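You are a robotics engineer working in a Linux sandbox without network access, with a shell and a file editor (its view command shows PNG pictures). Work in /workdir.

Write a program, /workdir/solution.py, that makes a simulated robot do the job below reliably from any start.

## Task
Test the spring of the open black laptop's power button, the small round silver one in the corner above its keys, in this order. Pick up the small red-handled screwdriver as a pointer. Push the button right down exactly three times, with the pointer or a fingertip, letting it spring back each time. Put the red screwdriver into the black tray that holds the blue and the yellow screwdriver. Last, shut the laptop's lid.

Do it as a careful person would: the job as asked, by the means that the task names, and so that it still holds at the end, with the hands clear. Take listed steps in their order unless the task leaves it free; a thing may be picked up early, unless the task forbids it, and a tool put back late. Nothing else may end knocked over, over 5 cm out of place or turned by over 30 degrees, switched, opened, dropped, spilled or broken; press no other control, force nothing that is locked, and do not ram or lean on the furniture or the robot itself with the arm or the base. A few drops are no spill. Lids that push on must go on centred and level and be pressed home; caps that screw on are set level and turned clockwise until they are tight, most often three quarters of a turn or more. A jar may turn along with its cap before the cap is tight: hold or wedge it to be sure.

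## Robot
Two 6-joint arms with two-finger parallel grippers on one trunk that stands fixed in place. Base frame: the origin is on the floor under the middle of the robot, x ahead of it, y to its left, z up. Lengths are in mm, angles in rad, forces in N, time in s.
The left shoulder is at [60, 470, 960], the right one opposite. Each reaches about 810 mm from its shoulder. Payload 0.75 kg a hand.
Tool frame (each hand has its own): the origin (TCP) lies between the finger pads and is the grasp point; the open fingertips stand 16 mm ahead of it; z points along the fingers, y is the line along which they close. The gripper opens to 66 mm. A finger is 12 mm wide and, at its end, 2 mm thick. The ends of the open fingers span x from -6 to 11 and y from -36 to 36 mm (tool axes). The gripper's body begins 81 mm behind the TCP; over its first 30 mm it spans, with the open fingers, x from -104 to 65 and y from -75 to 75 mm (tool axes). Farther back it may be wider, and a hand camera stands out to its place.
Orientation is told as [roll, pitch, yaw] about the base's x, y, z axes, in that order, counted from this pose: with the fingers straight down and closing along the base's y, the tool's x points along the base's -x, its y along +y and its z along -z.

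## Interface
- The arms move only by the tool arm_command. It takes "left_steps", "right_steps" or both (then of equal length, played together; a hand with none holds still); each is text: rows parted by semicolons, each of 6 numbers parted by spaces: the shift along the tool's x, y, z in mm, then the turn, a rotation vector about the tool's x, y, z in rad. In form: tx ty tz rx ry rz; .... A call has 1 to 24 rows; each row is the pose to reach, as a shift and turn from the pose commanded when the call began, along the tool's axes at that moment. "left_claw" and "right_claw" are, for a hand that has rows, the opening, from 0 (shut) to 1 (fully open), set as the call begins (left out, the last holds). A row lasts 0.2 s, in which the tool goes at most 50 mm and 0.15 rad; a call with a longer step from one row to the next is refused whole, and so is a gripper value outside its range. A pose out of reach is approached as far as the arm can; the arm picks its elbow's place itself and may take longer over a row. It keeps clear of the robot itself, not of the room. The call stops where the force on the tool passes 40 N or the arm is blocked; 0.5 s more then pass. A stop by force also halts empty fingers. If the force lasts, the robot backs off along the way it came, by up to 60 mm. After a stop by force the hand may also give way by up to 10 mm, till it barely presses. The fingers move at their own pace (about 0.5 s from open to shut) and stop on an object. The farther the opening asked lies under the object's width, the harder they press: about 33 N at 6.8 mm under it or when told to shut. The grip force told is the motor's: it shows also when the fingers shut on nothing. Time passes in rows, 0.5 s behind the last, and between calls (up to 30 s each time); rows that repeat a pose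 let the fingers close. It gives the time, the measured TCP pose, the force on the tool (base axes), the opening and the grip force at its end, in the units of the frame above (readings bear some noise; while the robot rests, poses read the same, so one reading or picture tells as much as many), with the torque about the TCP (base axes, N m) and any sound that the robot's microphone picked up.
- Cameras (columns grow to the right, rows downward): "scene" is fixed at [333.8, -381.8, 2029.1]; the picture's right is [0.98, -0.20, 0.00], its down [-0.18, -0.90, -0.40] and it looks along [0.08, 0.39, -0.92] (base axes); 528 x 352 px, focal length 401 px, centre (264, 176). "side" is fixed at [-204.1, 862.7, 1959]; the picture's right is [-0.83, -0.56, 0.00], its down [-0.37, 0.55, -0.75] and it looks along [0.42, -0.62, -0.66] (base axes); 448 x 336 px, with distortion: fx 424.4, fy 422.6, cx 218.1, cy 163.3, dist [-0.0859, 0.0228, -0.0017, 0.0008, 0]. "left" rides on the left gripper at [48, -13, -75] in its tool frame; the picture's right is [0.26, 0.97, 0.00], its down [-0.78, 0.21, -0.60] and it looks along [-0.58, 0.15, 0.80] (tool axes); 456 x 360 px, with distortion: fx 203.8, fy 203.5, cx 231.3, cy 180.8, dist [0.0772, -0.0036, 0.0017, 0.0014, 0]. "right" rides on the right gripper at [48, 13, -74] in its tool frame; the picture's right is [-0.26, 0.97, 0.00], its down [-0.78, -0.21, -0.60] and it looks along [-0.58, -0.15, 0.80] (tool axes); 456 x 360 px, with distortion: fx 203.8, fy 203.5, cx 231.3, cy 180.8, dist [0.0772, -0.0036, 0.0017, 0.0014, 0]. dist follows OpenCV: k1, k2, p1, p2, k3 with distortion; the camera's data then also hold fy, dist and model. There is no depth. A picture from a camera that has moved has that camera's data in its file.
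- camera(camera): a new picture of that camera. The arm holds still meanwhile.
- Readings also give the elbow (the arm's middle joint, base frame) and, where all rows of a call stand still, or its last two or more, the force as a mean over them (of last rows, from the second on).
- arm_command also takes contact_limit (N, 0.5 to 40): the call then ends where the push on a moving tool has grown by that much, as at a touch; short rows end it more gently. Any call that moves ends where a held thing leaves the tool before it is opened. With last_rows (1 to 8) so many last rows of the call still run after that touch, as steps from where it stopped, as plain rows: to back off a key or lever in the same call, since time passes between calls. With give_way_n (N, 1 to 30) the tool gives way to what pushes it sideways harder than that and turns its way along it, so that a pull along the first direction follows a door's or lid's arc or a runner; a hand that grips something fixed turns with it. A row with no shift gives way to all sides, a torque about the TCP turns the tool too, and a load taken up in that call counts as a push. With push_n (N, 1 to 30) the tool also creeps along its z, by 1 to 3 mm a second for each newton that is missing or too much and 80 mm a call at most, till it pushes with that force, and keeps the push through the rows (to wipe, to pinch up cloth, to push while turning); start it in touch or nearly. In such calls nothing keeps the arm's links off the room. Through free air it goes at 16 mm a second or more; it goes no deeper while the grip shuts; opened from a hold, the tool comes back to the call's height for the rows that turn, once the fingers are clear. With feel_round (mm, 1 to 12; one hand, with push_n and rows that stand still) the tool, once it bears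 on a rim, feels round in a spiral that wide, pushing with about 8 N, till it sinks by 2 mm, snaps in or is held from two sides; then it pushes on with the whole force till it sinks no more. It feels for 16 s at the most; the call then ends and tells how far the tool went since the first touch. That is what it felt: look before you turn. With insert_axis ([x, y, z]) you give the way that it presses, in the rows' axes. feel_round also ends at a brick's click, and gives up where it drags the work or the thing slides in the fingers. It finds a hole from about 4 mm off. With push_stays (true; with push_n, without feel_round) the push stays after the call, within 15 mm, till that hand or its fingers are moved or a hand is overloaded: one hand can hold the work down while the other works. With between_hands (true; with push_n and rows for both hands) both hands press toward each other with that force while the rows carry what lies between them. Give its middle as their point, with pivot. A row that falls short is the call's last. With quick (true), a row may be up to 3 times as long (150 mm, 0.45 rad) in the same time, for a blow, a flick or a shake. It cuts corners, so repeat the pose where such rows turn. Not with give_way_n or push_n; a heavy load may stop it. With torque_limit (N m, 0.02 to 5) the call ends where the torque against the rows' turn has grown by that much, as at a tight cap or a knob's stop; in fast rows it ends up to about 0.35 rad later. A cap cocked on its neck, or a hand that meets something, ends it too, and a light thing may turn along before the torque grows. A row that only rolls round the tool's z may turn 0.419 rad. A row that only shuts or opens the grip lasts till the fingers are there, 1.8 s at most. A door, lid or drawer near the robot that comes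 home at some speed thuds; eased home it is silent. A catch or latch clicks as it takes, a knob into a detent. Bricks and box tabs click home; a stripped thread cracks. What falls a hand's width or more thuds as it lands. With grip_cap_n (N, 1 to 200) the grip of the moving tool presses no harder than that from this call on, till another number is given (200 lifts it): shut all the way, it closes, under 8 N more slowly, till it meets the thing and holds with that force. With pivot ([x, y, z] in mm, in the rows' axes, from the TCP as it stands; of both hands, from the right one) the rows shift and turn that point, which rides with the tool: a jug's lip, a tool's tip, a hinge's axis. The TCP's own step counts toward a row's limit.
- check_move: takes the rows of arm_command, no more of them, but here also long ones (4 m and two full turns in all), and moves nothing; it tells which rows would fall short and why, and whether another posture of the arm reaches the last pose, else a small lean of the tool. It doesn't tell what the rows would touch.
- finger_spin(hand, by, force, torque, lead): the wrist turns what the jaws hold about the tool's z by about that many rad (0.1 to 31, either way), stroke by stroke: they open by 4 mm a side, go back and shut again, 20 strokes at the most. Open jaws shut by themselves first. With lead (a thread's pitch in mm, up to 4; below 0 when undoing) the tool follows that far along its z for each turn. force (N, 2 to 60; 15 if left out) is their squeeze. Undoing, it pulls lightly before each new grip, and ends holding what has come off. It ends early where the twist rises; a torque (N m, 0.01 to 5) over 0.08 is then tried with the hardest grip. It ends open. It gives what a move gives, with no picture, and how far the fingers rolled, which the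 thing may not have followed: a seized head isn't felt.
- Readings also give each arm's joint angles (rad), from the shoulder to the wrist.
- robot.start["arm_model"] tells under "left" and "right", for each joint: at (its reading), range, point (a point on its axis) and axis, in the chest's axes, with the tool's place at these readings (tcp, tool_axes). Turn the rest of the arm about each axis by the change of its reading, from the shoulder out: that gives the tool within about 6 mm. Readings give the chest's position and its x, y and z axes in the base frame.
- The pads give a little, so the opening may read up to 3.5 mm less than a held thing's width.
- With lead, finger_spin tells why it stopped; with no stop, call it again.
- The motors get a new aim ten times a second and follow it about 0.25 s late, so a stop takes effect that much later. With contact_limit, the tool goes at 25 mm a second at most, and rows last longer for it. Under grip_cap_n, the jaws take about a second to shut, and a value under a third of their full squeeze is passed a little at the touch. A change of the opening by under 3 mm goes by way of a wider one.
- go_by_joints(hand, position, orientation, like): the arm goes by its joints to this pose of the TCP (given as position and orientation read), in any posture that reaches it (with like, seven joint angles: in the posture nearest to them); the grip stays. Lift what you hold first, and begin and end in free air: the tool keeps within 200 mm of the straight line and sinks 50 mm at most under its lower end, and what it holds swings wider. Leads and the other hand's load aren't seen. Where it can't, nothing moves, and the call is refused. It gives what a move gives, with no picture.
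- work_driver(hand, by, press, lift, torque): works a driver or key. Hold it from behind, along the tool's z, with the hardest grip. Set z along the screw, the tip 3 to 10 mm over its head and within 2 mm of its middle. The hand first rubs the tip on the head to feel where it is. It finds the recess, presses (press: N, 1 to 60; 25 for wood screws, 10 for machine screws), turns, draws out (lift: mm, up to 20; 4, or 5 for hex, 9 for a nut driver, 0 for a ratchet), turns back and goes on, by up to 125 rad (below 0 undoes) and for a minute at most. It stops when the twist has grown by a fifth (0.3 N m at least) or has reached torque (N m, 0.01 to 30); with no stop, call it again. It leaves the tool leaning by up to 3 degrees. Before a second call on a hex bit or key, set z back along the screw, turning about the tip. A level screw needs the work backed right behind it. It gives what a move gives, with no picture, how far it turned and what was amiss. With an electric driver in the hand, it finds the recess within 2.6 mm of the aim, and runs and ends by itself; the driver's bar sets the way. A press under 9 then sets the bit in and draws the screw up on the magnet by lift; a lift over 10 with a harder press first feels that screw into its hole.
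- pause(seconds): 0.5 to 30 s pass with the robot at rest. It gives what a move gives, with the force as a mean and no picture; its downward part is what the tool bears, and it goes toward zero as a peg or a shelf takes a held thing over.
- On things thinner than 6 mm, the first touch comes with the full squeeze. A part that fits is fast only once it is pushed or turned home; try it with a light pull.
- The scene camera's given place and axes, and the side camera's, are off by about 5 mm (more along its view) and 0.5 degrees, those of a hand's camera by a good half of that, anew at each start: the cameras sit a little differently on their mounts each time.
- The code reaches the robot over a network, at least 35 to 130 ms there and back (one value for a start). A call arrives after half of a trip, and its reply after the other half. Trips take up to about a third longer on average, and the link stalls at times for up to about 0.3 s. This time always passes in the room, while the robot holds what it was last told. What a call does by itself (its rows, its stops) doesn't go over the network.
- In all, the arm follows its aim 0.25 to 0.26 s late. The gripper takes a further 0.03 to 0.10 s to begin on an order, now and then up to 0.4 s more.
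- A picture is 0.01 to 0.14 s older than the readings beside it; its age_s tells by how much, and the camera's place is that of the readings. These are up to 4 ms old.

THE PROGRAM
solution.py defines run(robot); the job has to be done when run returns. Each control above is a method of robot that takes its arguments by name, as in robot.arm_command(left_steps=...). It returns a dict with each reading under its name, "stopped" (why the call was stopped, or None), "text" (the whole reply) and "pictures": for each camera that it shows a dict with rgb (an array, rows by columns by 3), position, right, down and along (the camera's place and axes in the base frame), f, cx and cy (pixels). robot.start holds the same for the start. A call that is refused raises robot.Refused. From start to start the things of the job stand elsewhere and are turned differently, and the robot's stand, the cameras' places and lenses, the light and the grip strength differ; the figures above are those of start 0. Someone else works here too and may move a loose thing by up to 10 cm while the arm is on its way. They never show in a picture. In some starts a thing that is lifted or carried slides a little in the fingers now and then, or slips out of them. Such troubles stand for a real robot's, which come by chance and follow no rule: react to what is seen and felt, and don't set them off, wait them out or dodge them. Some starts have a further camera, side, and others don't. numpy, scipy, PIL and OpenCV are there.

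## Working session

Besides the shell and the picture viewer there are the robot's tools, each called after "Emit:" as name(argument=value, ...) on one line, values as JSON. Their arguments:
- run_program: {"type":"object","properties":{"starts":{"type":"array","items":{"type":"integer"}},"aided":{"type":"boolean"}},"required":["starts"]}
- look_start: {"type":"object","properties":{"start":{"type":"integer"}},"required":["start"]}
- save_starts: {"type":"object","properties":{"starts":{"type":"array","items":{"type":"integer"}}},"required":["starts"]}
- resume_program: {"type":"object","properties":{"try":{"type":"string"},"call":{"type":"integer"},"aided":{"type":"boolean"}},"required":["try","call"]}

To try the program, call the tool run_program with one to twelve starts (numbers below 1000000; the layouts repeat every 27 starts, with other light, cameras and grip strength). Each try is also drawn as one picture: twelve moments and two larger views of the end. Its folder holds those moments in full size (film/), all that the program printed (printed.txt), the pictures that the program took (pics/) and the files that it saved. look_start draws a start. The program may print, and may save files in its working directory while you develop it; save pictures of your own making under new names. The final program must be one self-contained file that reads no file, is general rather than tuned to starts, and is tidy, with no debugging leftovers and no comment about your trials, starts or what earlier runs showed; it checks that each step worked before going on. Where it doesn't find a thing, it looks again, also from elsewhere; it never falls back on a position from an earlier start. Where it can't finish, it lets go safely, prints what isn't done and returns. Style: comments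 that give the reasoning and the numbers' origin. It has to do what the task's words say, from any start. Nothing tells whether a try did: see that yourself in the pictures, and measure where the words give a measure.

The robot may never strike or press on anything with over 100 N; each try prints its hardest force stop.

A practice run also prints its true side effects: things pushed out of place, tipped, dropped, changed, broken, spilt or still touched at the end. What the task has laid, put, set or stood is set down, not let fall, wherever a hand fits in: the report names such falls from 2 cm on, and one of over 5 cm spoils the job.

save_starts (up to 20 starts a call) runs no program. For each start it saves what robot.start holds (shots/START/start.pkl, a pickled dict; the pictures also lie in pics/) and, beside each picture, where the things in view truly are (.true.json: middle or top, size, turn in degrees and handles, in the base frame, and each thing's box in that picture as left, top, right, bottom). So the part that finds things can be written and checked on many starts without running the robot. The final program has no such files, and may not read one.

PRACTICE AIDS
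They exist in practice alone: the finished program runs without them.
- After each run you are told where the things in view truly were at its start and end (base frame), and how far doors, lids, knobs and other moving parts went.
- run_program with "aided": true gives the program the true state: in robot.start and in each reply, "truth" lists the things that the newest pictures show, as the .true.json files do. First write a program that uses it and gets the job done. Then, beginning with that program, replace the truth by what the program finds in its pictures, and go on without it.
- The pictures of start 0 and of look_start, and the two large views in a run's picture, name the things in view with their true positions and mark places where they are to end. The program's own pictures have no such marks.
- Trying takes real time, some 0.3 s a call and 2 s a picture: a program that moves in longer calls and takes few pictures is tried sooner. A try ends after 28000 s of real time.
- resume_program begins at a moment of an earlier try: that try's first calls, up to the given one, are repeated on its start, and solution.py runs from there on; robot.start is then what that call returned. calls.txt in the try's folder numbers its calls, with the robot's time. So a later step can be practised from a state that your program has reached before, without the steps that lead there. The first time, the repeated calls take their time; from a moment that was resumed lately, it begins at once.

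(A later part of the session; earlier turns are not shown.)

```bash
cd /workdir; cat src/a_head.py src/b_arm.py src/c_room.py
```

```text
"""Test a laptop's power button with a screwdriver, stow the screwdriver, shut the lid."""

import contextlib
import itertools
from collections import namedtuple

import cv2
import numpy as np
from scipy.spatial.transform import Rotation

# ----------------------------------------------------------------------------
# Sizes of the things (mm), measured on the things themselves
# ----------------------------------------------------------------------------
BENCH_Z = 880.0

# Screwdriver frame: origin in the middle of the cap's end face, x toward the tip.
DRIVER_LENGTH = 154.0
DRIVER_RADIUS, CAP_RADIUS, SHAFT_RADIUS = 6.3, 5.9, 1.6
CAP_END, BAND_START, BAND_END, NOSE_END = 12.2, 50.3, 89.0, 97.0

# Tray frame: origin on the bench under its middle, x along its length.
TRAY_HALF = np.array([93.0, 58.0])
TRAY_WALL, TRAY_FLOOR, TRAY_HEIGHT = 4.0, 4.0, 39.0

# Laptop frame: origin on the deck under the button's middle, x toward the lid, y along
# the hinge to the left.
DECK_Z = 905.0
DECK_X, DECK_Y = (-200.0, 24.0), (-31.0, 276.0)
BUTTON_RADIUS, BUTTON_TOP = 6.1, 2.0
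KEY_PITCH = 19.05
HINGE = np.array([18.4, 0.0, 5.0])
LID_LENGTH, LID_FRONT, LID_BACK = 220.0, -2.0, 6.0
LID_OPEN = np.radians(85.3)
# In the lid's frame, see lid_frame().
SCREEN_CORNER = np.array([-14.2, -20.2, LID_FRONT])

X_AXIS, Y_AXIS, UP = np.eye(3)


class Trouble(Exception):
    """A step cannot be finished."""


class Setback(Trouble):
    """A step has gone wrong in a way that a fresh start may mend."""


# ----------------------------------------------------------------------------
# Poses are 4 x 4 matrices
# ----------------------------------------------------------------------------
def turn(x=0.0, y=0.0, z=0.0):
    """The rotation matrix of a rotation vector."""
    return Rotation.from_rotvec([x, y, z]).as_matrix()


def pose(place=(0.0, 0.0, 0.0), axes=None):
    result = np.eye(4)
    result[:3, 3] = place
    if axes is not None:
        result[:3, :3] = axes
    return result


def apply(frame, points):
    return np.asarray(points, float) @ frame[:3, :3].T + frame[:3, 3]


def shifted(frame, shift):
    return pose(frame[:3, 3] + shift, frame[:3, :3])


def backed(tool, distance):
    """A tool pose drawn back along its fingers."""
    return shifted(tool, -distance * tool[:3, 2])


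def heading(frame):
    return np.arctan2(frame[1, 0], frame[0, 0])


def flat(x, y, z, yaw):
    return pose((x, y, z), turn(z=yaw))


def levelled(frame, point=(0, 0, 0)):
    """A frame made level by turning it about one of its own points."""
    return flat(*apply(frame, point), heading(frame)) @ pose(np.negative(point))


def angle_between(a, b):
    return Rotation.from_matrix(a[:3, :3].T @ b[:3, :3]).magnitude()


def wrap(angle):
    return (angle + np.pi) % (2 * np.pi) - np.pi


def unit(vector):
    return np.asarray(vector, float) / np.linalg.norm(vector, axis=-1, keepdims=True)


inverse = np.linalg.inv


# ----------------------------------------------------------------------------
# The arms
# ----------------------------------------------------------------------------
FINGERS_DOWN = np.diag([-1.0, 1.0, -1.0])
FINGERTIP = 16.0
FULL_GAP = 66.0

# Links as robot.start["arm_model"] gives them. Joints: waist, shoulder, elbow, forearm
# roll, wrist pitch, hand roll.
UPPER_ARM = np.array([60.0, 0.0, 300.0])
FOREARM, HAND = 300.0, 199.7
WRIST_TO_TOOL = turn(y=-np.pi / 2) @ FINGERS_DOWN
# Shoulder to wrist is 606 mm at full stretch; near that the force readings blow up.
REACH = 583.0
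# The joints' ranges less a margin; the wrist pitch also keeps off its singularity at 0.
JOINT_LOW = np.array([-2.9, -1.7, 0.1, -2.8, 0.28, -2.98])
JOINT_HIGH = np.array([2.9, 1.17, 3.0, 2.8, 2.1, 2.98])
# Friction: how far a joint's aim must lead it to move it down or up its range (rad),
# measured by stepping each joint to and fro. The shoulder's 0.038 is 2 cm at the tool.
LEAD_FALLING = np.array([-0.003, -0.038, -0.001, 0.001, -0.006, -0.006])
LEAD_RISING = np.array([0.002, 0.000, 0.014, 0.009, 0.004, 0.004])
# N mm/rad: how the force reading grows with the shoulder's lead.
SHOULDER_STIFFNESS = 110e3


def eased(count):
    """Shares of a way, in `count` steps that set off and end gently."""
    return 0.5 - 0.5 * np.cos(np.linspace(0, np.pi, count + 1)[1:])


class Arm:
    """One arm, steered joint by joint so that each joint's friction is allowed for."""

    def __init__(self, link, side):
        self.link, self.side = link, side
        model = link.reading["arm_model"][side]
        self.shoulder = np.add(link.reading["chest position"], model["point"][1])
        # The left arm counts its three roll joints the other way round.
        mirror = np.sign(model["axis"][0][2])
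        self.signs = np.array([mirror, 1, 1, mirror, 1, mirror])
        self.aim = self.joints
        self.bias = np.zeros(6)
        self.holding = False

    @property
    def tool(self):
        reading = self.link.reading
        axes = Rotation.from_euler("xyz", reading[self.side + "_orientation"]).as_matrix()
        return pose(reading[self.side + "_position"], axes @ FINGERS_DOWN)

    @property
    def joints(self):
        return np.delete(self.link.reading[self.side + "_joint angles"], 2) * self.signs

    @property
    def gap(self):
        return self.link.reading[self.side + "_finger_gap"]

    def forward(self, q):
        axes = turn(z=q[0]) @ turn(y=q[1])
        elbow = self.shoulder + axes @ UPPER_ARM
        axes = axes @ turn(y=q[2] - np.pi / 2)
        wrist = elbow + FOREARM * axes[:, 0]
        axes = axes @ turn(x=q[3]) @ turn(y=q[4]) @ turn(x=q[5]) @ WRIST_TO_TOOL
        return pose(wrist + HAND * axes[:, 2], axes)

    def stretch(self, tool):
        return np.linalg.norm(tool[:3, 3] - HAND * tool[:3, 2] - self.shoulder)

    def solve(self, tool, near=None):
        """Joint angles for a tool pose, elbow up; a pose too far off is drawn in."""
        wrist = tool[:3, 3] - HAND * tool[:3, 2] - self.shoulder
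        span = min(np.linalg.norm(wrist), REACH + 12)
        upper = np.linalg.norm(UPPER_ARM)
        rise = np.arctan2(wrist[2], np.hypot(wrist[0], wrist[1]))
        at_shoulder = np.arccos((upper**2 + span**2 - FOREARM**2) / (2 * upper * span))
        at_wrist = np.arccos((FOREARM**2 + span**2 - upper**2) / (2 * FOREARM * span))
        waist, dip = np.arctan2(wrist[1], wrist[0]), at_wrist - rise
        shoulder = np.arctan2(UPPER_ARM[2], UPPER_ARM[0]) - rise - at_shoulder
        rest = (turn(z=waist) @ turn(y=dip)).T @ tool[:3, :3] @ WRIST_TO_TOOL.T
        q = np.array([waist, shoulder, dip + np.pi / 2 - shoulder,
                      np.arctan2(rest[1, 0], -rest[2, 0]),
                      np.arccos(np.clip(rest[0, 0], -1, 1)),
                      np.arctan2(rest[0, 1], rest[0, 2])])
        return q if near is None else near + wrap(q - near)

    def leeway(self, tool, near=None):
        """How far (rad) each joint is from the end of its range at a tool pose."""
        q = self.solve(tool, near)
        return np.minimum(q - JOINT_LOW, JOINT_HIGH - q)

    def reaches(self, tool, near=None):
        return self.stretch(tool) <= REACH and self.leeway(tool, near).min() > 0

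    def within_reach(self, tool):
        """The pose itself, or the nearest one toward the shoulder that the arm reaches."""
        return shifted(tool, 1.2 * max(0, self.stretch(tool) - REACH) * self.inward(tool))

    def inward(self, tool):
        return unit((self.shoulder - tool[:3, 3]) * (1, 1, 0))

    def line(self, goal, step):
        """Joint angles that take the tool straight to a near goal, at about `step` mm a row."""
        start, end = self.joints, self.solve(goal, self.joints)
        origin = self.forward(start)[:3, 3]
        count = max(np.linalg.norm(goal[:3, 3] - origin) / step, np.abs(end - start).max() / 0.08)
        path = []
        for share in eased(int(count) + 2):
            between = start + share * (end - start)
            place = origin + share * (goal[:3, 3] - origin)
            path.append(self.solve(pose(place, self.forward(between)[:3, :3]), between))
        return path

    def sweep(self, start, end, step=25.0):
        """Joint angles that go evenly from start to end: no limit or singularity lies between."""
        distance = np.linalg.norm(self.forward(end)[:3, 3] - self.forward(start)[:3, 3])
        count = max(distance / step, np.abs(end - start).max() / 0.09)
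        return [start + share * (end - start) for share in eased(int(count) + 2)]

    def move(self, goal, step=15.0, gap=None):
        """Go straight to a near tool pose through free air."""
        for _ in range(3):
            if self.follow(self.line(goal, step), gap):
                return
        raise Setback(f"the {self.side} arm is held up on its way")

    def follow(self, path, gap=None, touching=False):
        """Lead the joints along a path. False if the robot stopped on the way."""
        start = previous = self.joints
        lead, aims = self.aim - start, []
        for q in path:
            # The lead changes sides within a few mrad of a reversal; a joint that is to
            # stay put keeps the lead it has.
            lead = np.clip(lead + 10 * (q - previous),
                           LEAD_FALLING + self.bias, LEAD_RISING + self.bias)
            aims.append(q + lead)
            previous = q
        arrived = self.send(aims, gap)
        if arrived and not touching:
            # What is left over after a free move is sag, which the next move makes up for.
            moved = np.abs(path[-1] - start) > 0.004
            self.bias = np.clip(self.bias + 0.4 * moved * (path[-1] - self.joints), -0.03, 0.03)
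        return arrived

    def send(self, aims, gap=None):
        """Give the motors these aims, cut into rows and calls that the robot accepts."""
        rows, previous = [], self.aim
        for q in aims:
            a, b = self.forward(previous), self.forward(q)
            parts = int(max(np.linalg.norm(b[:3, 3] - a[:3, 3]) / 40, angle_between(a, b) / 0.11)) + 1
            rows += [previous + (q - previous) * k / parts for k in range(1, parts + 1)]
            previous = q
        rows.append(previous)
        for first in range(0, len(rows), 20):
            batch = rows[first:first + 20]
            origin = inverse(self.forward(self.aim))
            steps = [origin @ self.forward(q) for q in batch]
            steps = [np.r_[s[:3, 3], Rotation.from_matrix(s[:3, :3]).as_rotvec()] for s in steps]
            order = {self.side + "_steps": "; ".join(" ".join(f"{v:.5f}" for v in s) for s in steps)}
            if gap is not None and first == 0:
                order[self.side + "_claw"] = gap / FULL_GAP
            reply = self.link.call("arm_command", **order)
            cut_short = bool(reply["stopped"]) or "out of reach" in reply["text"]
            # After a stop the robot takes up the pose that it has got to as its command.
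            self.aim = self.joints if cut_short else batch[-1]
            self.check_grip()
            if cut_short:
                return False
        return True

    def check_grip(self):
        # The handle reads 12 mm; on the shaft or on nothing the fingers shut further.
        if self.holding and self.gap < 8:
            self.holding = False
            raise Setback("the red screwdriver has slipped out of the fingers")

    def set_gap(self, gap):
        self.send([self.aim] * 3, gap)

    @property
    def lever(self):
        return np.linalg.norm((self.tool[:3, 3] - self.shoulder)[:2])

    @property
    def stiffness(self):
        """The push (N) for each mm that a stroke's aim lies beyond what the tool touches."""
        return SHOULDER_STIFFNESS / self.lever**2

    def stroke(self, rise, step=3.0):
        """Move the aim up (or down, below 0) by the shoulder alone.

        The bench is about level with the shoulder, so this stroke is all but vertical, and
        it is soft: 0.2 to 0.5 N a millimetre.
        """
        count = int(abs(rise) / step) + 1
        change = np.array([0, -rise / self.lever, 0, 0, 0, 0])
        return self.send([self.aim + change * k / count for k in range(1, count + 1)])

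    def held_up(self):
        """How far (mm) the tool stays above where a free downward stroke would have left it."""
        free = self.joints
        free[1] = self.aim[1] - self.bias[1] - LEAD_RISING[1]
        return self.tool[2, 3] - self.forward(free)[2, 3]

    def touch_down(self, limit, firm=4.5, step=4.0):
        """Lower the tool until it is held up by `firm` mm. False if it meets nothing."""
        floor = self.tool[2, 3] - limit
        while self.held_up() < firm:
            # After a lift the aim first has to cross the shoulder's dead band.
            slack = min(self.held_up() + 4, 0)
            if self.tool[2, 3] < floor or not self.stroke(slack - step, step=2.0):
                return False
            note("   stroke", self.tool[2, 3], self.held_up(), self.link.clicks, self.link.reading[self.side + "_force"])  #dev
        return True

    def ease(self):
        """Take the push off what the tool touches; the shoulder's friction keeps it there."""
        self.stroke(max(self.held_up(), 0) + 1)

    def lift(self, height, step=6.0):
        """Take the tool straight up off what it touches, without the dip of an ordinary move."""
        goal = self.tool[2, 3] + height
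        slack = self.held_up() + self.lever * (LEAD_RISING[1] - LEAD_FALLING[1])
        self.stroke(height + max(slack, 0), step)
        for _ in range(3):
            if self.tool[2, 3] < goal - 4:
                self.stroke(goal - self.tool[2, 3] + 1)


class Link:
    """The robot, its latest readings and the clicks that it has heard."""

    def __init__(self, robot):
        self.robot, self.reading = robot, dict(robot.start)
        self.clicks = 0

    def call(self, control, **order):
        reply = getattr(self.robot, control)(**order)
        self.reading.update(reply)
        for line in reply["text"].splitlines():
            if line.startswith("heard"):
                self.clicks += line.count("click")
        return reply


# ----------------------------------------------------------------------------
# Clearance between the hand and the things on the bench
# ----------------------------------------------------------------------------
def hand_outline(gap):
    """Points on the hand's outline in the tool frame, taken from pictures of it."""
    points = []
    # Each finger widens from its tip to 27 mm either way and 27 mm thick.
    for share in np.linspace(0, 1, 6):
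        depth, width, thick = FINGERTIP - 64 * share, 6 + 21 * share, 2 + 25 * share
        points += [(x * width, y * (gap / 2 + thick), depth) for x in (-1, 0, 1) for y in (-1, 1)]
    # The fingers' rail, the hand camera, the bracket opposite it, and the wrist.
    points += itertools.product((-27, 22), np.linspace(-77, 77, 7), (-76, -100))
    points += itertools.product((45, 65), (-24, 0, 24), (-70, -92))
    points += itertools.product((-60, -90, -116), (-24, 24), (-97, -135))
    points += itertools.product((-38, 38), (-38, 38), (-140, -180, -225))
    return np.array(points, float)


def driver_outline(first=0.0):
    """Points along the screwdriver's axis in its own frame."""
    return np.outer(np.linspace(first, DRIVER_LENGTH, 10), (1, 0, 0))


def box_distance(points, frame, low, high):
    local = apply(inverse(frame), points)
    beyond = np.maximum(np.subtract(low, local), local - np.asarray(high))
    return (np.linalg.norm(np.maximum(beyond, 0), axis=1) + np.minimum(beyond.max(axis=1), 0)).min()


def lid_frame(laptop, angle):
    """Origin on the hinge, -x out along the lid, z out of the lid's back."""
    return laptop @ pose(HINGE, turn(y=angle))


def laptop_distance(points, laptop, lid_angle=LID_OPEN):
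    base = box_distance(points, laptop, (DECK_X[0], DECK_Y[0], -25), (DECK_X[1], DECK_Y[1], 0))
    lid = box_distance(points, lid_frame(laptop, lid_angle),
                       (-LID_LENGTH, DECK_Y[0], LID_FRONT), (0, DECK_Y[1], LID_BACK))
    return min(base, lid)


def tray_distance(points, tray):
    """Distance to the tray's walls, taken 5 mm higher for scraps that lie on the rim."""
    (x, y), top = TRAY_HALF, TRAY_HEIGHT + 5
    walls = [((-x, -y, 0), (x, -y + TRAY_WALL, top)), ((-x, y - TRAY_WALL, 0), (x, y, top)),
             ((-x, -y, 0), (-x + TRAY_WALL, y, top)), ((x - TRAY_WALL, -y, 0), (x, y, top))]
    return min(box_distance(points, tray, low, high) for low, high in walls)


def grip_frame(station, pitch=0.0, roll=0.0, skew=0.0):
    """The tool's pose in the frame of a lying screwdriver, for a grip `station` mm from the cap.

    Without skew the cap is on the hand camera's side. The shut fingers' lowest corner
    (6 mm along, 8 mm across) is on the bench.
    """
    axes = turn(z=skew) @ turn(x=roll) @ turn(y=pitch) @ FINGERS_DOWN
    depth = (DRIVER_RADIUS - 6 * abs(axes[2, 0]) - 8 * abs(axes[2, 1])) / -axes[2, 2]
    return pose((station, 0, 0), axes) @ pose((0, 0, depth - FINGERTIP))


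def cap_lowest(driver):
    """The lowest point of the cap's rim: what touches the button."""
    axis = driver[:3, 0]
    return driver[:3, 3] - (DRIVER_RADIUS - 0.5) * unit(UP - axis * axis[2])


def pointer_axes(azimuth, dip, roll):
    """Tool axes for fingers that point `dip` below level, cap side down, rolled about themselves."""
    return turn(z=azimuth) @ turn(y=dip - np.pi / 2) @ FINGERS_DOWN @ turn(z=roll)


def pointing(axes, held, target):
    """The tool pose with these axes that puts the cap of the held screwdriver on the target."""
    return pose(target - cap_lowest(pose(axes=axes) @ held), axes)
```

```bash
cd /workdir; cat src/d_view.py src/d2_models.py
```

```text
# ----------------------------------------------------------------------------
# Pictures
# ----------------------------------------------------------------------------
# Corners of a finger's two convex parts, in the tool frame with y counted from its pad.
FINGER_PARTS = (
    ((5, 1, 15), (-5, 1, 15), (5, 2, 15), (21, 6, -44), (21, 22, -44), (-27, 7, -44),
     (-27, 27, -44), (-27, 8, -66)),
    ((22, 8, -44), (23, 30, -44), (25, 25, -52), (16, 42, -56), (10, 45, -60), (-27, 27, -44),
     (-27, 8, -70), (20, 6, -70), (-27, 60, -70)))


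class View:
    """A picture, its camera and the colour measures that the models are matched against."""

    def __init__(self, picture, on_hand=False):
        self.on_hand = on_hand
        axes = np.transpose([picture[key] for key in ("right", "down", "along")])
        self.frame = pose(picture["position"], axes)
        self.place = self.frame[:3, 3]
        self.focal = (picture["f"], picture.get("fy", picture["f"]))
        self.centre = (picture["cx"], picture["cy"])
        self.dist = [float(k) for k in picture.get("dist", np.zeros(5))]
        rgb = np.asarray(picture["rgb"], np.float32)
        r, g, b = np.moveaxis(rgb, 2, 0)
        # "red" is weighted so that the wooden bench reads about 0 under any colour cast.
        # "pale" is high for silver and white, and low for wood, colours and black.
        self.measures = {"light": (r + g + b) / 3, "red": r - g - 0.7 * np.maximum(g - b, 0),
                         "pale": 1.5 * rgb.min(axis=2) - 0.5 * rgb.max(axis=2),
                         "blue": b - r, "yellow": g - b}
        self.hidden = np.zeros(r.shape, np.uint8)
        self.blurred = {}

    def pixels(self, poses, points):
        """Columns and rows (poses x points) of a model's points; -99 outside the lens' field."""
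        to_camera = (inverse(self.frame) @ poses).astype(np.float32)
        points = np.column_stack([points, np.ones(len(points))]).astype(np.float32).T
        depth = np.maximum(to_camera[:, 2] @ points, 1e-3)
        x, y = to_camera[:, 0] @ points / depth, to_camera[:, 1] @ points / depth
        square = np.minimum(x * x + y * y, 9)
        k1, k2, p1, p2, k3 = self.dist
        gain = 1 + square * (k1 + square * (k2 + square * k3)) + 2 * (p1 * y + p2 * x)
        column = self.focal[0] * (x * gain + p2 * square) + self.centre[0]
        row = self.focal[1] * (y * gain + p1 * square) + self.centre[1]
        column[square >= 9] = -99
        return column, row

    def pixel_size(self, point):
        """The width (mm) that one pixel covers at a point."""
        return np.linalg.norm(point - self.place) / self.focal[0]

    def shows(self, point, margin):
        """Whether any of the bench within `margin` of a point is in the picture."""
        spots = [(x, y, 0) for x in (-margin, 0, margin) for y in (-margin, 0, margin)]
        return not np.isnan(self.sample("light", 0.7, pose(point)[None], spots)).all()

    def sample(self, measure, blur, poses, points):
        """A measure at a model's points (poses x points); NaN where the picture lacks them."""
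        if (measure, blur) not in self.blurred:
            image = cv2.GaussianBlur(self.measures[measure], (0, 0), blur)
            self.blurred[measure, blur] = np.where(self.hidden, np.float32(np.nan), image)
        return cv2.remap(self.blurred[measure, blur], *self.pixels(poses, points), cv2.INTER_LINEAR,
                         borderMode=cv2.BORDER_CONSTANT, borderValue=np.nan)

    def hide(self, frame, points, margin=3):
        """Leave out what lies within the outline of these points."""
        corners = np.vstack(self.pixels(frame[None], points)).T
        corners = corners[corners[:, 0] != -99].round().astype(np.int32)
        if len(corners) > 2:
            hull = cv2.convexHull(corners)
            cv2.fillConvexPoly(self.hidden, hull, 1)
            cv2.polylines(self.hidden, [hull], True, 1, 2 * margin)
            self.blurred.clear()

    def hide_fingers(self, tool, gap):
        for side, part in itertools.product((-1, 1), FINGER_PARTS):
            self.hide(tool, np.add(part, (0, gap / 2, 0)) * (1, side, 1))

    def hide_driver(self, driver):
        for first, last, radius in ((0, NOSE_END, DRIVER_RADIUS), (NOSE_END, DRIVER_LENGTH, 2)):
            self.hide(driver, [(x, radius * np.cos(a), radius * np.sin(a))
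                               for x in (first, last) for a in np.arange(12) * np.pi / 6])

    def hide_arm(self, arm):
        tool = arm.tool
        joints = [arm.shoulder, np.array(arm.link.reading[arm.side + "_elbow"]),
                  backed(tool, HAND)[:3, 3], backed(tool, 60)[:3, 3]]
        cube = 40 * np.array(list(itertools.product((-1, 1), repeat=3)))
        for a, b in zip(joints, joints[1:]):
            self.hide(pose(), np.vstack([a + cube, b + cube]), 1)
        self.hide(tool, hand_outline(arm.gap), 1)


Pair = namedtuple("Pair", "weight measure contrast high low choices")


class Cues:
    """What a thing should look like from one place: pairs of points that differ in a measure.

    `grain` is the coarseness in pixels: a coarse model is found from farther off, a fine
    one is more exact. `pardon` (0 to 1) is how far it is forgiven that parts are hidden.
    """

    def __init__(self, view, model, frame, grain, pardon=0.0):
        self.view, self.blur, self.pardon, self.pairs = view, 0.7 * grain, pardon, []
        self.eye = apply(inverse(frame), view.place)
        self.step = grain / view.focal[0]
        model(self)

    def add(self, weight, measure, contrast, high, low, choices=1):
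        """The measure is higher at `high` than at `low`; by `contrast`, it counts half.

        With several `choices`, the points fall into so many groups, of which the best counts.
        """
        self.pairs.append(Pair(weight, measure, contrast, high, low, choices))

    def edge(self, weight, measure, contrast, points, along, rising, choices=1):
        """An edge through points, running `along`; the measure is higher on the `rising` side."""
        rays = points - self.eye
        across = unit(np.cross(along, rays))
        across *= np.sign(np.sum(across * rising, axis=1, keepdims=True))
        across *= self.step * np.linalg.norm(rays, axis=1, keepdims=True)
        self.add(weight, measure, contrast, points + across, points - across, choices)

    def agreement(self, pair, poses):
        """How well (-1 to 1) a cue holds, by pose and choice, and the share of it that is hidden."""
        values = self.view.sample(pair.measure, self.blur, poses, np.vstack([pair.high, pair.low]))
        rise = np.subtract(*np.hsplit(values, 2))
        hidden, rise = np.isnan(rise).mean(axis=1), np.nan_to_num(rise)
        return (rise / (np.abs(rise) + pair.contrast)).reshape(len(poses), pair.choices, -1).mean(axis=2), hidden

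    def parts(self, poses):  #dev
        return np.array([self.agreement(pair, poses)[0].max(axis=1) for pair in self.pairs])  #dev

    def score(self, poses):
        total = weight = 0
        for pair in self.pairs:
            agreement, hidden = self.agreement(pair, poses)
            total += pair.weight * agreement.max(axis=1)
            weight += pair.weight * (1 - self.pardon * hidden)
        return total / weight


def refine(view, model, guess, spread, grains=(4, 2, 1), pivot=(0, 0, 0), pardon=0.0):
    """The pose near a guess at which a model fits the picture best, and its score.

    `spread` is the guess' uncertainty along and about its own axes (mm, degrees). The search
    is a differential evolution, which gets over the false fits of repeating patterns.
    """
    random = np.random.default_rng(0)
    scale = np.array(spread) * np.repeat((1, np.pi / 180), 3)

    def poses(steps):
        moves = np.tile(np.eye(4), (len(steps), 1, 1))
        moves[:, :3, :3] = Rotation.from_rotvec(steps[:, 3:] * scale[3:]).as_matrix()
        moves[:, :3, 3] = steps[:, :3] * scale[:3] + pivot - moves[:, :3, :3] @ pivot
        return guess @ moves

    def merit(steps):
        return cues.score(poses(steps)) / (1 + 0.008 * np.sum(steps**2, axis=1))

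    size, best = 80, guess
    steps = 1.2 * random.normal(size=(4000, 6))
    for grain in grains:
        cues = Cues(view, model, best, grain, pardon)
        merits = merit(steps)
        order = np.argsort(-merits)[:size]
        steps, merits = steps[order], merits[order]
        for _ in range(40):
            leaders = np.argsort(-merits)[random.integers(size // 5, size=size)]
            a, b = random.integers(size, size=(2, size))
            trials = steps + random.uniform(0.4, 1, (size, 1)) * (steps[leaders] - steps + steps[a] - steps[b])
            gained = merit(trials)
            better = gained > merits
            steps[better], merits[better] = trials[better], gained[better]
        best = poses(steps[[merits.argmax()]])[0]
        # The next, finer model starts round the survivors, and once more round the guess.
        steps = np.vstack([steps[merits.argmax()], 0.3 * random.normal(size=(10 * size, 6)),
                           np.repeat(steps, 10, axis=0) + 0.15 * random.normal(size=(10 * size, 6))])
    return best, cues.score(best[None])[0]


def search(view, thing, guess, reach=150):
    """The best fit of a level thing whose middle is within `reach` of a guess, and its score."""
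    # A hand camera may be tilted by some degrees against its reading, so that things seem
    # to lie higher or lower than they do. A fixed one is off by half a degree.
    tilt, rises = (3, (-18, 0, 18)) if view.on_hand else (0.5, (0,))
    lattice = np.arange(-50, 50, thing.step) + thing.step / 2
    shifts = np.array([pose((x, y, z)) for x in lattice for y in lattice for z in rises])
    tiles = np.arange(50 - reach, reach, 100)
    finds = []
    # Tile by tile, since a thing looks different from near by and from far off.
    for shift in itertools.product(tiles, tiles, [0]):
        middle = apply(guess, thing.middle) * (1, 1, 0) + thing.height * UP + shift
        if np.any(np.abs(middle - WORK_MIDDLE) > WORK_HALF) or not view.shows(middle, margin=50):
            continue
        grain = max(1, round(0.8 * thing.step / view.pixel_size(middle)))
        best = []
        for yaw in heading(guess) + np.radians(thing.yaws):
            centred = flat(*middle, yaw) @ inverse(pose(thing.middle))
            scores = Cues(view, thing.model, centred, grain).score(shifts @ centred)
            best.append((scores.max(), shifts[scores.argmax()] @ centred, grain))
        finds.append(max(best, key=lambda find: find[0]))
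    finds.sort(key=lambda find: -find[0])
    fits = [refine(view, thing.model, frame, (thing.step, thing.step, 3 * tilt, tilt, tilt, 5),
                   (grain, (grain + 1) / 2, 1), thing.middle) for _, frame, grain in finds[:4]]
    return max(fits, key=lambda fit: fit[1], default=(guess, 0))


# ----------------------------------------------------------------------------
# What the things look like
# ----------------------------------------------------------------------------
def driver_model(cues, held=False):
    """A silver cap, a black grip, a red band and a bright shaft."""
    facing = unit(cues.eye * (0, 1, 1))
    side = np.cross(X_AXIS, facing)

    def flanks(first, last, radius, sign=1):
        outward = np.repeat([side, -side], 8, axis=0)
        stations = np.tile(np.linspace(first, last, 8), 2)
        return np.outer(stations, X_AXIS) + radius * outward, X_AXIS, -sign * outward

    def ring(station, radius, sign=1):
        angles = np.linspace(-0.9, 0.9, 7)
        outward = np.outer(np.cos(angles), facing) + np.outer(np.sin(angles), side)
        return station * X_AXIS + radius * outward, np.cross(X_AXIS, outward), sign * X_AXIS

    cues.edge(3, "red", 25, *flanks(BAND_START + 3, BAND_END - 5, DRIVER_RADIUS))
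    cues.edge(1, "red", 25, *ring(BAND_START, DRIVER_RADIUS))
    cues.edge(1, "red", 25, *ring(BAND_END, DRIVER_RADIUS, -1))
    cues.edge(1, "light", 30, *ring(CAP_END, DRIVER_RADIUS, -1))
    cues.edge(3 if held else 1, "pale", 20, *flanks(2, CAP_END - 1, CAP_RADIUS))
    grip = flanks(CAP_END + 3, BAND_START - 3, DRIVER_RADIUS, -1)
    shaft = flanks(NOSE_END + 6, DRIVER_LENGTH - 10, SHAFT_RADIUS)
    if held:
        cues.edge(1, "pale", 20, *shaft)
        cues.edge(1, "pale", 20, *ring(DRIVER_LENGTH - 2, 0.3, -1))
    else:
        # On wood the black grip stands out, on black the shaft.
        cues.edge(2, "light", 30, np.vstack([grip[0], shaft[0]]), X_AXIS, np.vstack([grip[2], shaft[2]]), 2)


def held_model(cues):
    driver_model(cues, held=True)


def box_edges(eye, frame, low, high, wanted):
    """Points on some edges of a box, with the edges' directions and the ways out from them.

    `wanted` picks an edge by its way out and by how many of its two faces the eye sees.
    """
    eye, bounds, found = apply(inverse(frame), eye), np.array([low, high], float), []
    for run, (a, b) in enumerate(((1, 2), (0, 2), (0, 1))):
        for i, j in itertools.product((0, 1), repeat=2):
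            point, out = bounds[0] + 3, np.zeros(3)
            point[[a, b]], out[[a, b]] = (bounds[i, a], bounds[j, b]), (2 * i - 1, 2 * j - 1)
            while wanted(out, np.sum(out * (eye - point) > 0)) and point[run] < high[run] - 2:
                found.append((point.copy(), np.eye(3)[run], out))
                # About evenly spaced in the picture.
                point[run] += min(14, 0.04 * np.linalg.norm(point - eye))
    points, along, outward = np.transpose(found, (1, 0, 2)) @ frame[:3, :3].T
    return points + frame[:3, 3], along, outward


def on_outline(_, faces):
    return faces == 1


def walls_model(cues):
    """A black box on the wooden bench; its rim is grey, and lighter than the walls inside."""
    outer = (*-TRAY_HALF, 0), (*TRAY_HALF, TRAY_HEIGHT)
    inner = (*TRAY_WALL - TRAY_HALF, 0), (*TRAY_HALF - TRAY_WALL, TRAY_HEIGHT)
    cues.edge(2, "light", 30, *box_edges(cues.eye, pose(), *outer, on_outline))
    points, along, outward = box_edges(cues.eye, pose(), *outer, lambda out, _: out[2] > 0)
    cues.edge(1, "yellow", 10, points, along, outward * (1, 1, 0))
    points, along, outward = box_edges(cues.eye, pose(), *inner, lambda out, faces: out[2] > 0 and faces == 1)
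    cues.edge(1, "light", 15, points, along, outward * (1, 1, 0))


def tray_model(cues):
    walls_model(cues)
    bands_model(cues)


LANES = np.arange(-45.0, 46, 3)


def bands_model(cues):
    """A blue and a yellow band, each in some lane along the tray's floor."""
    middles = np.array([(x, y, TRAY_FLOOR + DRIVER_RADIUS) for y in LANES for x in (-14, -14, 0, 0, 14, 14)])
    beside = middles + np.tile([(0, 13, 0), (0, -13, 0)], (len(middles) // 2, 1))
    for colour in ("blue", "yellow"):
        cues.add(1, colour, 20, middles, beside, len(LANES))


def free_lane(view, tray):
    """Where across the tray the fingers have the most room between its walls and contents."""
    cues = Cues(view, bands_model, tray, 2)
    taken = [LANES[cues.agreement(pair, tray[None])[0].argmax()] for pair in cues.pairs]
    # The fingers widen upward: at the rim's height they need 12 mm more than at the floor.
    room = [np.abs(LANES - lane) - DRIVER_RADIUS for lane in taken]
    room.append(TRAY_HALF[1] - TRAY_WALL - 12 - np.abs(LANES))
    note("lanes", taken)  #dev
    return LANES[np.min(room, axis=0).argmax()]


# The keys' letters, row by row from the right; "-" and "'" lie off the lattice.
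LETTERS = np.delete([(-20.2 - 19.15 * row, 34.3 + KEY_PITCH * column - 5.05 * row, 1.2)
                     for row in range(4) for column in range(2 * (row == 3), 12)], [1, 25], axis=0)


def letters_model(cues):
    """White letters on black keys."""
    marks = LETTERS
    if cues.step * np.linalg.norm(cues.eye) < 1.5:
        # Where a letter covers many pixels it takes several probes; near ones count double.
        near = np.vstack([LETTERS, LETTERS[LETTERS[:, 1] < 100]])
        marks = np.vstack([near + (x, y, 0) for x in (-2.7, 0, 2.7) for y in (-1, 1)])
    for axis in (X_AXIS, Y_AXIS):
        between = axis * KEY_PITCH / 2
        cues.add(1, "light", 40, np.vstack([marks, marks]), np.vstack([marks + between, marks - between]))


def corner_model(cues):
    """The round button, lighter than the deck, and what lies round it.

    The letters repeat every 19 mm; the keyboard's dark right edge and the screen's corner
    tell which of them is which.
    """
    letters_model(cues)
    angles = np.arange(24) * np.pi / 12
    outward = np.column_stack([np.cos(angles), np.sin(angles), 0 * angles])
    rim = BUTTON_RADIUS * outward + np.outer(np.where(outward @ cues.eye < 0, 1.8, 0.7), UP)
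    cues.edge(1.5, "light", 10, rim, np.cross(UP, outward), -outward)
    cues.edge(0.5, "yellow", 6, rim, np.cross(UP, outward), -outward)
    key_edges = [(x - 19 * row, 21.9 - 5.1 * row, 1.2) for row in range(4) for x in (-28, -24, -20, -16)]
    cues.edge(0.5, "light", 10, np.array(key_edges), X_AXIS, Y_AXIS)
    lid = lid_frame(pose(), LID_OPEN)
    side = apply(lid, SCREEN_CORNER - np.outer(np.linspace(3, 60, 12), X_AXIS))
    foot = apply(lid, SCREEN_CORNER + np.outer(np.linspace(3, 30, 8), Y_AXIS))
    cues.edge(0.6, "light", 8, side, lid[:3, 0], -lid[:3, 1])
    cues.edge(0.4, "light", 8, foot, lid[:3, 1], lid[:3, 0])


def laptop_model(cues):
    """For finding the laptop from afar: the letters, and the screen behind them."""
    letters_model(cues)
    cues.edge(0.7, "light", 30, *box_edges(cues.eye, lid_frame(pose(), LID_OPEN), *LID_BOX, on_outline))


LID_BOX = (-LID_LENGTH, DECK_Y[0], LID_FRONT), (0, DECK_Y[1], LID_BACK)

# model, enough: what is searched for, and the score that tells it from look-alikes.
# detail, plain, pardon: the same for a close look, in which the fingers hide much of it.
# middle, height, yaws, step: the point that is searched for, and the search's lattice.
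Thing = namedtuple("Thing", "name model enough detail plain pardon middle height yaws step")
DRIVER = Thing("the red screwdriver", driver_model, 0.52, driver_model, 0.4, 0,
               (45, 0, 0), BENCH_Z + DRIVER_RADIUS, range(0, 360, 12), 6.25)
TRAY = Thing("the tray", tray_model, 0.48, walls_model, 0.26, 0.8,
             (0, 0, 0), BENCH_Z, range(-90, 90, 10), 10)
LAPTOP = Thing("the laptop", laptop_model, 0.4, corner_model, 0.3, 0.35,
               (-50, 123, 0), DECK_Z, range(-39, 40, 3), 5)
# The part of the bench that the right arm can work on, and spots to look at in a search.
WORK_MIDDLE, WORK_HALF = np.array([550, -150, BENCH_Z]), np.array([260, 560, 100])
LOOKOUTS = [(x, y, BENCH_Z) for x, y in ((470, -250), (450, 50), (500, -500), (650, -300))]
```

```bash
cd /workdir; sed -n 1,340p src/e_job.py
```

```text
# ----------------------------------------------------------------------------
# The job
# ----------------------------------------------------------------------------
# The grip lies on the black part of the handle: near enough to the cap for a stiff
# pointer, far enough for the hand to clear the deck.
GRIP_STATION = 35.0
# Openings for the 12.6 mm handle: a roomy one, and one for tight places.
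WIDE_GAP, NARROW_GAP = 30.0, 21.0
# The hand camera's place (tool frame), and a way in which neither the fingers nor the
# screwdriver are in its view.
CAMERA, SIGHT = np.array([48.0, 13.0, -74.0]), unit([-0.25, 0.25, 1.0])
# How far the screwdriver may have shifted in the fingers (mm and degrees, as in refine):
# it mostly just slides and swings a little.
SHIFTS_IN_HAND = ((2, 0.3, 0.3, 0.01, 3, 0.3), (5, 2, 3, 0.01, 4, 2), (15, 2, 3, 0.01, 20, 2))
PRESSES = 3

# fit: whether the grip will do for the job, or only for fetching the screwdriver.
Grip = namedtuple("Grip", "tool gap fit")


class Job:
    def __init__(self, robot):
        self.link = Link(robot)
        self.right, self.left = Arm(self.link, "right"), Arm(self.link, "left")
        self.fixed_cameras = [name for name in ("scene", "side") if name in robot.start["pictures"]]
        # The things' frames as last seen; the screwdriver's is where it last lay.
        self.laptop = self.tray = self.driver = None
        self.lid_angle = LID_OPEN
        # The screwdriver's frame in the tool frame, and its place across the tray.
        self.held = self.lane = None
        self.presses, self.stowed, self.shut = 0, False, False

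    # -- getting about --------------------------------------------------------
    def clearance(self, tool, gap, held=None):
        """The least distance from the hand, and what it holds, to the laptop and the tray."""
        points = apply(tool, hand_outline(gap))
        if held is not None:
            points = np.vstack([points, apply(tool @ held, driver_outline())])
        if self.laptop is None:
            return points[:, 2].min() - DECK_Z - LID_LENGTH
        return min(laptop_distance(points, self.laptop, self.lid_angle),
                   np.inf if self.tray is None else tray_distance(points, self.tray),
                   points[:, 2].min() - BENCH_Z + 20)

    def travel(self, arm, goal, gap=None):
        """Go to a tool pose by the shortest of a few routes that keeps 30 mm off things."""
        held = self.held if arm.holding else None
        width = max(arm.gap, gap or 0)

        def stopovers(tool):
            poses = [shifted(tool, up * UP + back * arm.inward(tool))
                     for up, back in ((40, 0), (90, 0), (40, 100), (110, 100), (180, 160))]
            return [[]] + [[arm.solve(p)] for p in poses if arm.reaches(p)]

        def lacking(route):
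            tools = [arm.forward(a + share * (b - a)) for a, b in zip(route, route[1:])
                     for share in np.linspace(0, 1, 4 + int(5 * np.abs(b - a).max()))]
            places = np.array([tool[:3, 3] for tool in tools])
            clear = np.array([self.clearance(tool, width, held) for tool in tools])
            way = np.r_[0, np.cumsum(np.linalg.norm(np.diff(places, axis=0), axis=1))]
            # Near either end no more can be asked than the end itself has.
            wanted = np.minimum(30, np.minimum(clear[0] + way / 5, clear[-1] + (way[-1] - way) / 5))
            # Should the screwdriver slip, it is to land on the bench, not in front of it.
            astray = 0 if held is None else places[[0, -1], 0].min() - places[:, 0].min()
            return (wanted - clear).max() + astray / 20 + way[-1] / 100 + len(route) / 2

        for _ in range(3):
            route = min(([arm.joints] + first + last + [arm.solve(goal)]
                         for first in stopovers(arm.tool) for last in stopovers(goal)), key=lacking)
            note("travel", arm.side, len(route), lacking(route), goal[:3, 3])  #dev
            if arm.follow([q for a, b in zip(route, route[1:]) for q in arm.sweep(a, b)], gap):
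                return
        raise Setback(f"the {arm.side} arm is held up on its way")

    def draw_back(self, arm, distance=60):
        """Take the hand off what it is working on, back along its fingers."""
        arm.lift(8)
        goals = [arm.within_reach(backed(arm.tool, way)) for way in range(distance, 0, -20)]
        arm.move(next((goal for goal in goals if arm.leeway(goal, arm.joints).min() > 0), arm.tool))

    def park(self, arm):
        self.travel(arm, pose(arm.shoulder + (250, 0, 150), FINGERS_DOWN))

    # -- seeing ---------------------------------------------------------------
    def picture(self, camera):
        reply = self.link.call("camera", camera=camera)
        return View(reply["pictures"][camera], on_hand=camera not in self.fixed_cameras)

    def overviews(self):
        """New pictures from the fixed cameras, without the arms."""
        views = [self.picture(camera) for camera in self.fixed_cameras]
        for view, arm in itertools.product(views, (self.left, self.right)):
            view.hide_arm(arm)
        return views

    def look(self):
        """A new picture from the right hand, without the fingers and what they hold."""
        arm, view = self.right, self.picture("right")
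        if arm.holding:
            self.see_held(view)
            view.hide_driver(arm.tool @ self.held)
        view.hide_fingers(arm.tool, arm.gap)
        return view

    def see_held(self, view, shifts=SHIFTS_IN_HAND):
        """Measure how the screwdriver lies in the fingers.

        Its distance from the camera shows only faintly, above all in shadow, so a large
        shift is believed only if it fits clearly better than a small one.
        """
        tool, pivot = self.right.tool, apply(inverse(self.held), (0, 0, 5))
        fits = [refine(view, held_model, tool @ self.held, shift, pivot=pivot) for shift in shifts]
        frame, score = fits[np.argmax([fit[1] - 0.04 * rank for rank, fit in enumerate(fits)])]
        keep("held", held=self.held, tool=tool, gap=self.right.gap, found=frame, score=score)  #dev
        note("   held", score, apply(inverse(tool), frame[:3, 3]), 57.3 * (inverse(tool) @ frame)[1:3, 0], np.round([100 * f[1] for f in fits]))  #dev
        if score < 0.33:
            raise Setback("the red screwdriver does not lie in the fingers as it should")
        self.held = inverse(tool) @ frame

    def look_at(self, point):
        """A picture of a point from the right hand, from the nearest place that has room."""
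        arm = self.right
        gap, held = (None, self.held) if arm.holding else (FULL_GAP, None)
        bearing = np.arctan2(point[1] - arm.shoulder[1], point[0] - arm.shoulder[0])
        for distance, dip, veer in itertools.product((300, 380, 460, 560), (75, 60, 45), (0, -25, 25)):
            axes = pointer_axes(bearing + np.radians(veer), np.radians(dip), 0)
            tool = pose(point - axes @ (CAMERA + distance * SIGHT), axes)
            if arm.reaches(tool) and self.clearance(tool, gap or arm.gap, held) > 45:
                note("look_at", point, distance, dip, veer)  #dev
                self.travel(arm, tool, gap)
                break
        return self.look()

    def sight(self, thing, views, guess, reach=150):
        """A thing's frame in whichever of these pictures shows it best, or None."""
        frame, score = max((search(view, thing, guess, reach) for view in views), key=lambda fit: fit[1])
        note("sight", thing.name, score, frame[:3, 3], 57.3 * heading(frame))  #dev
        keep("find", thing=thing.name, found=frame, score=score)  #dev
        return flat(*frame[:2, 3], thing.height, heading(frame)) if score > thing.enough else None

    def find(self, thing, last_seen=None):
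        """Where a thing is. Failing the fixed cameras, the right hand looks round for it."""
        guess = pose(WORK_MIDDLE - thing.middle) if last_seen is None else last_seen

        def attempts():
            yield self.overviews(), 550 if last_seen is None else 150
            if last_seen is not None:
                yield [self.look_at(apply(guess, thing.middle))], 150
            for point in LOOKOUTS:
                view = self.look_at(np.array(point))
                # The arm itself may have been in the fixed cameras' way.
                yield self.overviews(), 950
                yield [view], 950

        for views, reach in attempts():
            frame = self.sight(thing, views, guess, reach)
            if frame is not None:
                return frame
        raise Trouble(f"{thing.name} is nowhere to be seen")

    def locate(self, view, thing, guess, spread):
        """A thing's frame as the right hand sees it close by, or None if it isn't there.

        The hand is turned by some degrees against its reading, so the frame seems turned
        about the hand by as much. Its pose relative to the fingers is right all the same.
        """
        pivot = apply(inverse(guess), self.right.tool[:3, 3])
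        frame, score = refine(view, thing.detail, guess, (spread, spread, 5, 3, 3, 3), (4, 2, 1), pivot, thing.pardon)
        # Someone may have moved it since the last look; along an edge, that hardly spoils the fit.
        moved = refine(view, thing.detail, guess, (35, 35, 5, 3, 3, 6), (12, 6, 3, 1), pivot, thing.pardon)
        if moved[1] > score + 0.02:
            note("   wide fit", score, moved[1])  #dev
            frame, score = moved
        keep("locate", thing=thing.name, guess=guess, found=frame, score=score, spread=spread, tool=self.right.tool, gap=self.right.gap, held=self.held if self.right.holding else None)  #dev
        note("   locate", thing.name, score, frame[:3, 3], 57.3 * Rotation.from_matrix(frame[:3, :3]).as_rotvec())  #dev
        return frame if score > thing.plain else None

    def home_in(self, stages, plan, see):
        """Approach by stages, looking anew at each: the hand's errors shrink with the distance.

        stages: (distance, tolerance) in mm. plan(distance) gives a stage's tool pose and
        opening. see(view, distance) updates what the plan rests on, and is False if the
        thing is gone. Returns whether the hand has arrived.
        """
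        arm = self.right

        def off(goal):
            # Measured at both ends of the handle; the height matters least.
            ends = [(35, 0, 0), (-40, 0, 0)]
            return np.linalg.norm((apply(goal, ends) - apply(arm.tool, ends)) * (1, 1, 0.4), axis=1).max()

        for distance, tolerance in stages:
            goal, gap = plan(distance)
            for _ in range(6):
                goal = arm.within_reach(goal)
                if off(goal) > 80 or np.abs(arm.solve(goal) - arm.joints).max() > 0.5:
                    self.travel(arm, goal, gap)
                elif off(goal) > tolerance or goal[2, 3] < arm.tool[2, 3] - 10 or gap and abs(gap - arm.gap) > 2:
                    arm.move(goal, step=10, gap=gap)
                note("homing", distance, state(arm, goal))  #dev
                if not see(self.look(), distance):
                    return False
                goal, gap = plan(distance)
                note("   off", off(arm.within_reach(goal)))  #dev
                if off(arm.within_reach(goal)) <= tolerance:
                    break
                # Close to things, the hand makes no wide move.
                if distance < 80 and off(goal) > 35:
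                    return False
            else:
                return False
        return True

    # -- picking up and laying down -------------------------------------------
    def plan_grip(self):
        """The best grip on the screwdriver where it lies.

        A grip for the job stands nearly upright on the handle. Where that is out of reach
        or has no room, any slanted grip serves to fetch the screwdriver to a better place.
        """
        arm, plans = self.right, []
        upright = itertools.product([GRIP_STATION], (0, 5, -5, 10), (0, 6, -6, 12, -12), (0, 12, -12))
        slanted = itertools.product((20, 45, 75), range(-36, 37, 9), range(-27, 28, 9),
                                    (0, 20, -20, 35, -35, 180, 160, -160, 145, -145))
        for fit, choices in ((True, upright), (False, slanted)):
            for station, pitch, roll, skew in choices:
                tool = self.driver @ grip_frame(station, *np.radians([pitch, roll, skew]))
                if not (arm.reaches(tool) and arm.reaches(backed(tool, 30))):
                    continue
                askew = min(abs(skew), 180 - abs(skew))
                for gap in (WIDE_GAP, NARROW_GAP) if askew < 15 else [WIDE_GAP]:
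                    # Raised a little, for what the screwdriver lies on is no obstacle.
                    clear = self.clearance(shifted(tool, 6 * UP), gap)
                    # Of like grips the one nearest to the hand's present attitude wins.
                    cost = (abs(pitch) / (1 if fit else 3) + abs(roll) + askew / 2 + 2 * (WIDE_GAP - gap)
                            + 5 * max(0, 6 - clear) + 10 * angle_between(tool, arm.tool))
                    if clear > 1 or not fit:
                        plans.append((cost, Grip(tool, gap, fit)))
                        plans[-1] += ((station, pitch, roll, skew, gap, clear),)  #dev
            if plans:
                note("   grip", fit, min(plans, key=lambda plan: plan[0])[2])  #dev
                return min(plans, key=lambda plan: plan[0])[1]
        raise Trouble("the red screwdriver is out of reach")

    def grasp(self):
        """Home in on the screwdriver and shut the fingers on it. Whether the grip is for the job."""
        arm, grip = self.right, self.plan_grip()

        def plan(distance):
            # From afar the open fingers leave the camera a freer view.
            return backed(grip.tool, distance), FULL_GAP if distance > 60 else grip.gap

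        def see(view, distance):
            nonlocal grip
            driver = self.locate(view, DRIVER, self.driver, 4 + 0.1 * distance)
            if driver is None:
                driver, score = search(view, DRIVER, self.driver)
                note("   search", score, driver[:3, 3])  #dev
                if score < DRIVER.enough:
                    return False
            self.driver = levelled(driver, DRIVER.middle)
            if distance > 60 and tray_distance(apply(driver, driver_outline()), self.tray) < 60:
                self.see_tray(view, distance)
            grip = self.plan_grip()
            return True

        if not self.home_in(((100, 20), (30, 8), (12, 3)), plan, see):
            self.draw_back(arm)
            return False
        arm.move(backed(grip.tool, 5), step=5)
        # The fingers shut while they bear lightly on the bench, so that they take the handle
        # below its middle.
        arm.touch_down(25)
        note("down", state(arm, grip.tool))  #dev
        arm.set_gap(0)
        note("shut", state(arm, grip.tool))  #dev
        if not 9 < arm.gap < 15:
            self.let_go(grip.gap)
            return False
        # The shutting fingers have squared the screwdriver up between their pads.
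        x, _, z = apply(inverse(arm.tool), self.driver[:3, 3])
        along = unit(self.driver[:3, 0] @ arm.tool[:3, :3] * (1, 0, 1))
        self.held = pose((x, 0, z), np.column_stack([along, Y_AXIS, np.cross(along, Y_AXIS)]))
        arm.holding = True
        return grip.fit

    def let_go(self, gap):
        """Open the fingers where they are and draw them straight up."""
        arm = self.right
        arm.holding = False
        arm.ease()
        arm.set_gap(gap)
        arm.lift(12)
        arm.move(arm.within_reach(shifted(arm.tool, 55 * UP)))

    def fetch(self):
        """Carry the screwdriver just above the bench to where an upright grip has reach and room."""
        arm = self.right
        arm.lift(6)
        start, choices = arm.tool, []
        for way, veer in itertools.product(range(30, 260, 15), np.radians(range(-180, 180, 15))):
            shift = way * turn(z=veer) @ arm.inward(start)
            if not arm.reaches(shifted(start, shift)):
                continue
            on_the_way = min(self.clearance(shifted(start, share * shift), arm.gap, self.held)
                             for share in np.arange(25, way, 15) / way)
            ends = apply(shifted(self.driver, shift), driver_outline())
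            room = min(tray_distance(ends, self.tray), laptop_distance(ends, self.laptop))
            short = arm.stretch(shifted(self.driver, shift) @ grip_frame(GRIP_STATION)) - REACH
            # A short way that doesn't lead toward the bench's edge is the safest.
            choices.append((2 * max(0, short + 30) + 3 * max(0, 50 - room) + 10 * max(0, 10 - on_the_way)
                            + way / 5 + max(0, -shift[0]) / 10, shift))
        if not choices:
            raise Trouble("the red screwdriver cannot be fetched to a better place")
        shift = min(choices, key=lambda choice: choice[0])[1]
        note("fetch", shift, min(choices, key=lambda choice: choice[0])[0])  #dev
        arm.move(shifted(start, shift), step=10)
        arm.touch_down(30)
        self.driver = shifted(self.driver, shift)
        self.let_go(WIDE_GAP)

    def pick_up(self):
        arm = self.right
        for _ in range(8):
            self.driver = self.find(DRIVER, self.driver)
            if laptop_distance(apply(self.driver, [DRIVER.middle]), self.laptop) < 0:
                self.driver = shifted(self.driver, (DECK_Z - BENCH_Z) * UP)
            if self.grasp():
                arm.lift(15)
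                self.see_held(self.picture("right"), SHIFTS_IN_HAND[1:])
                return
            if arm.holding:
                self.fetch()
        raise Trouble("the red screwdriver could not be picked up")

    def plan_laying(self, place):
        """The tool pose that lays the screwdriver down along a place's x, its middle on the origin.
```

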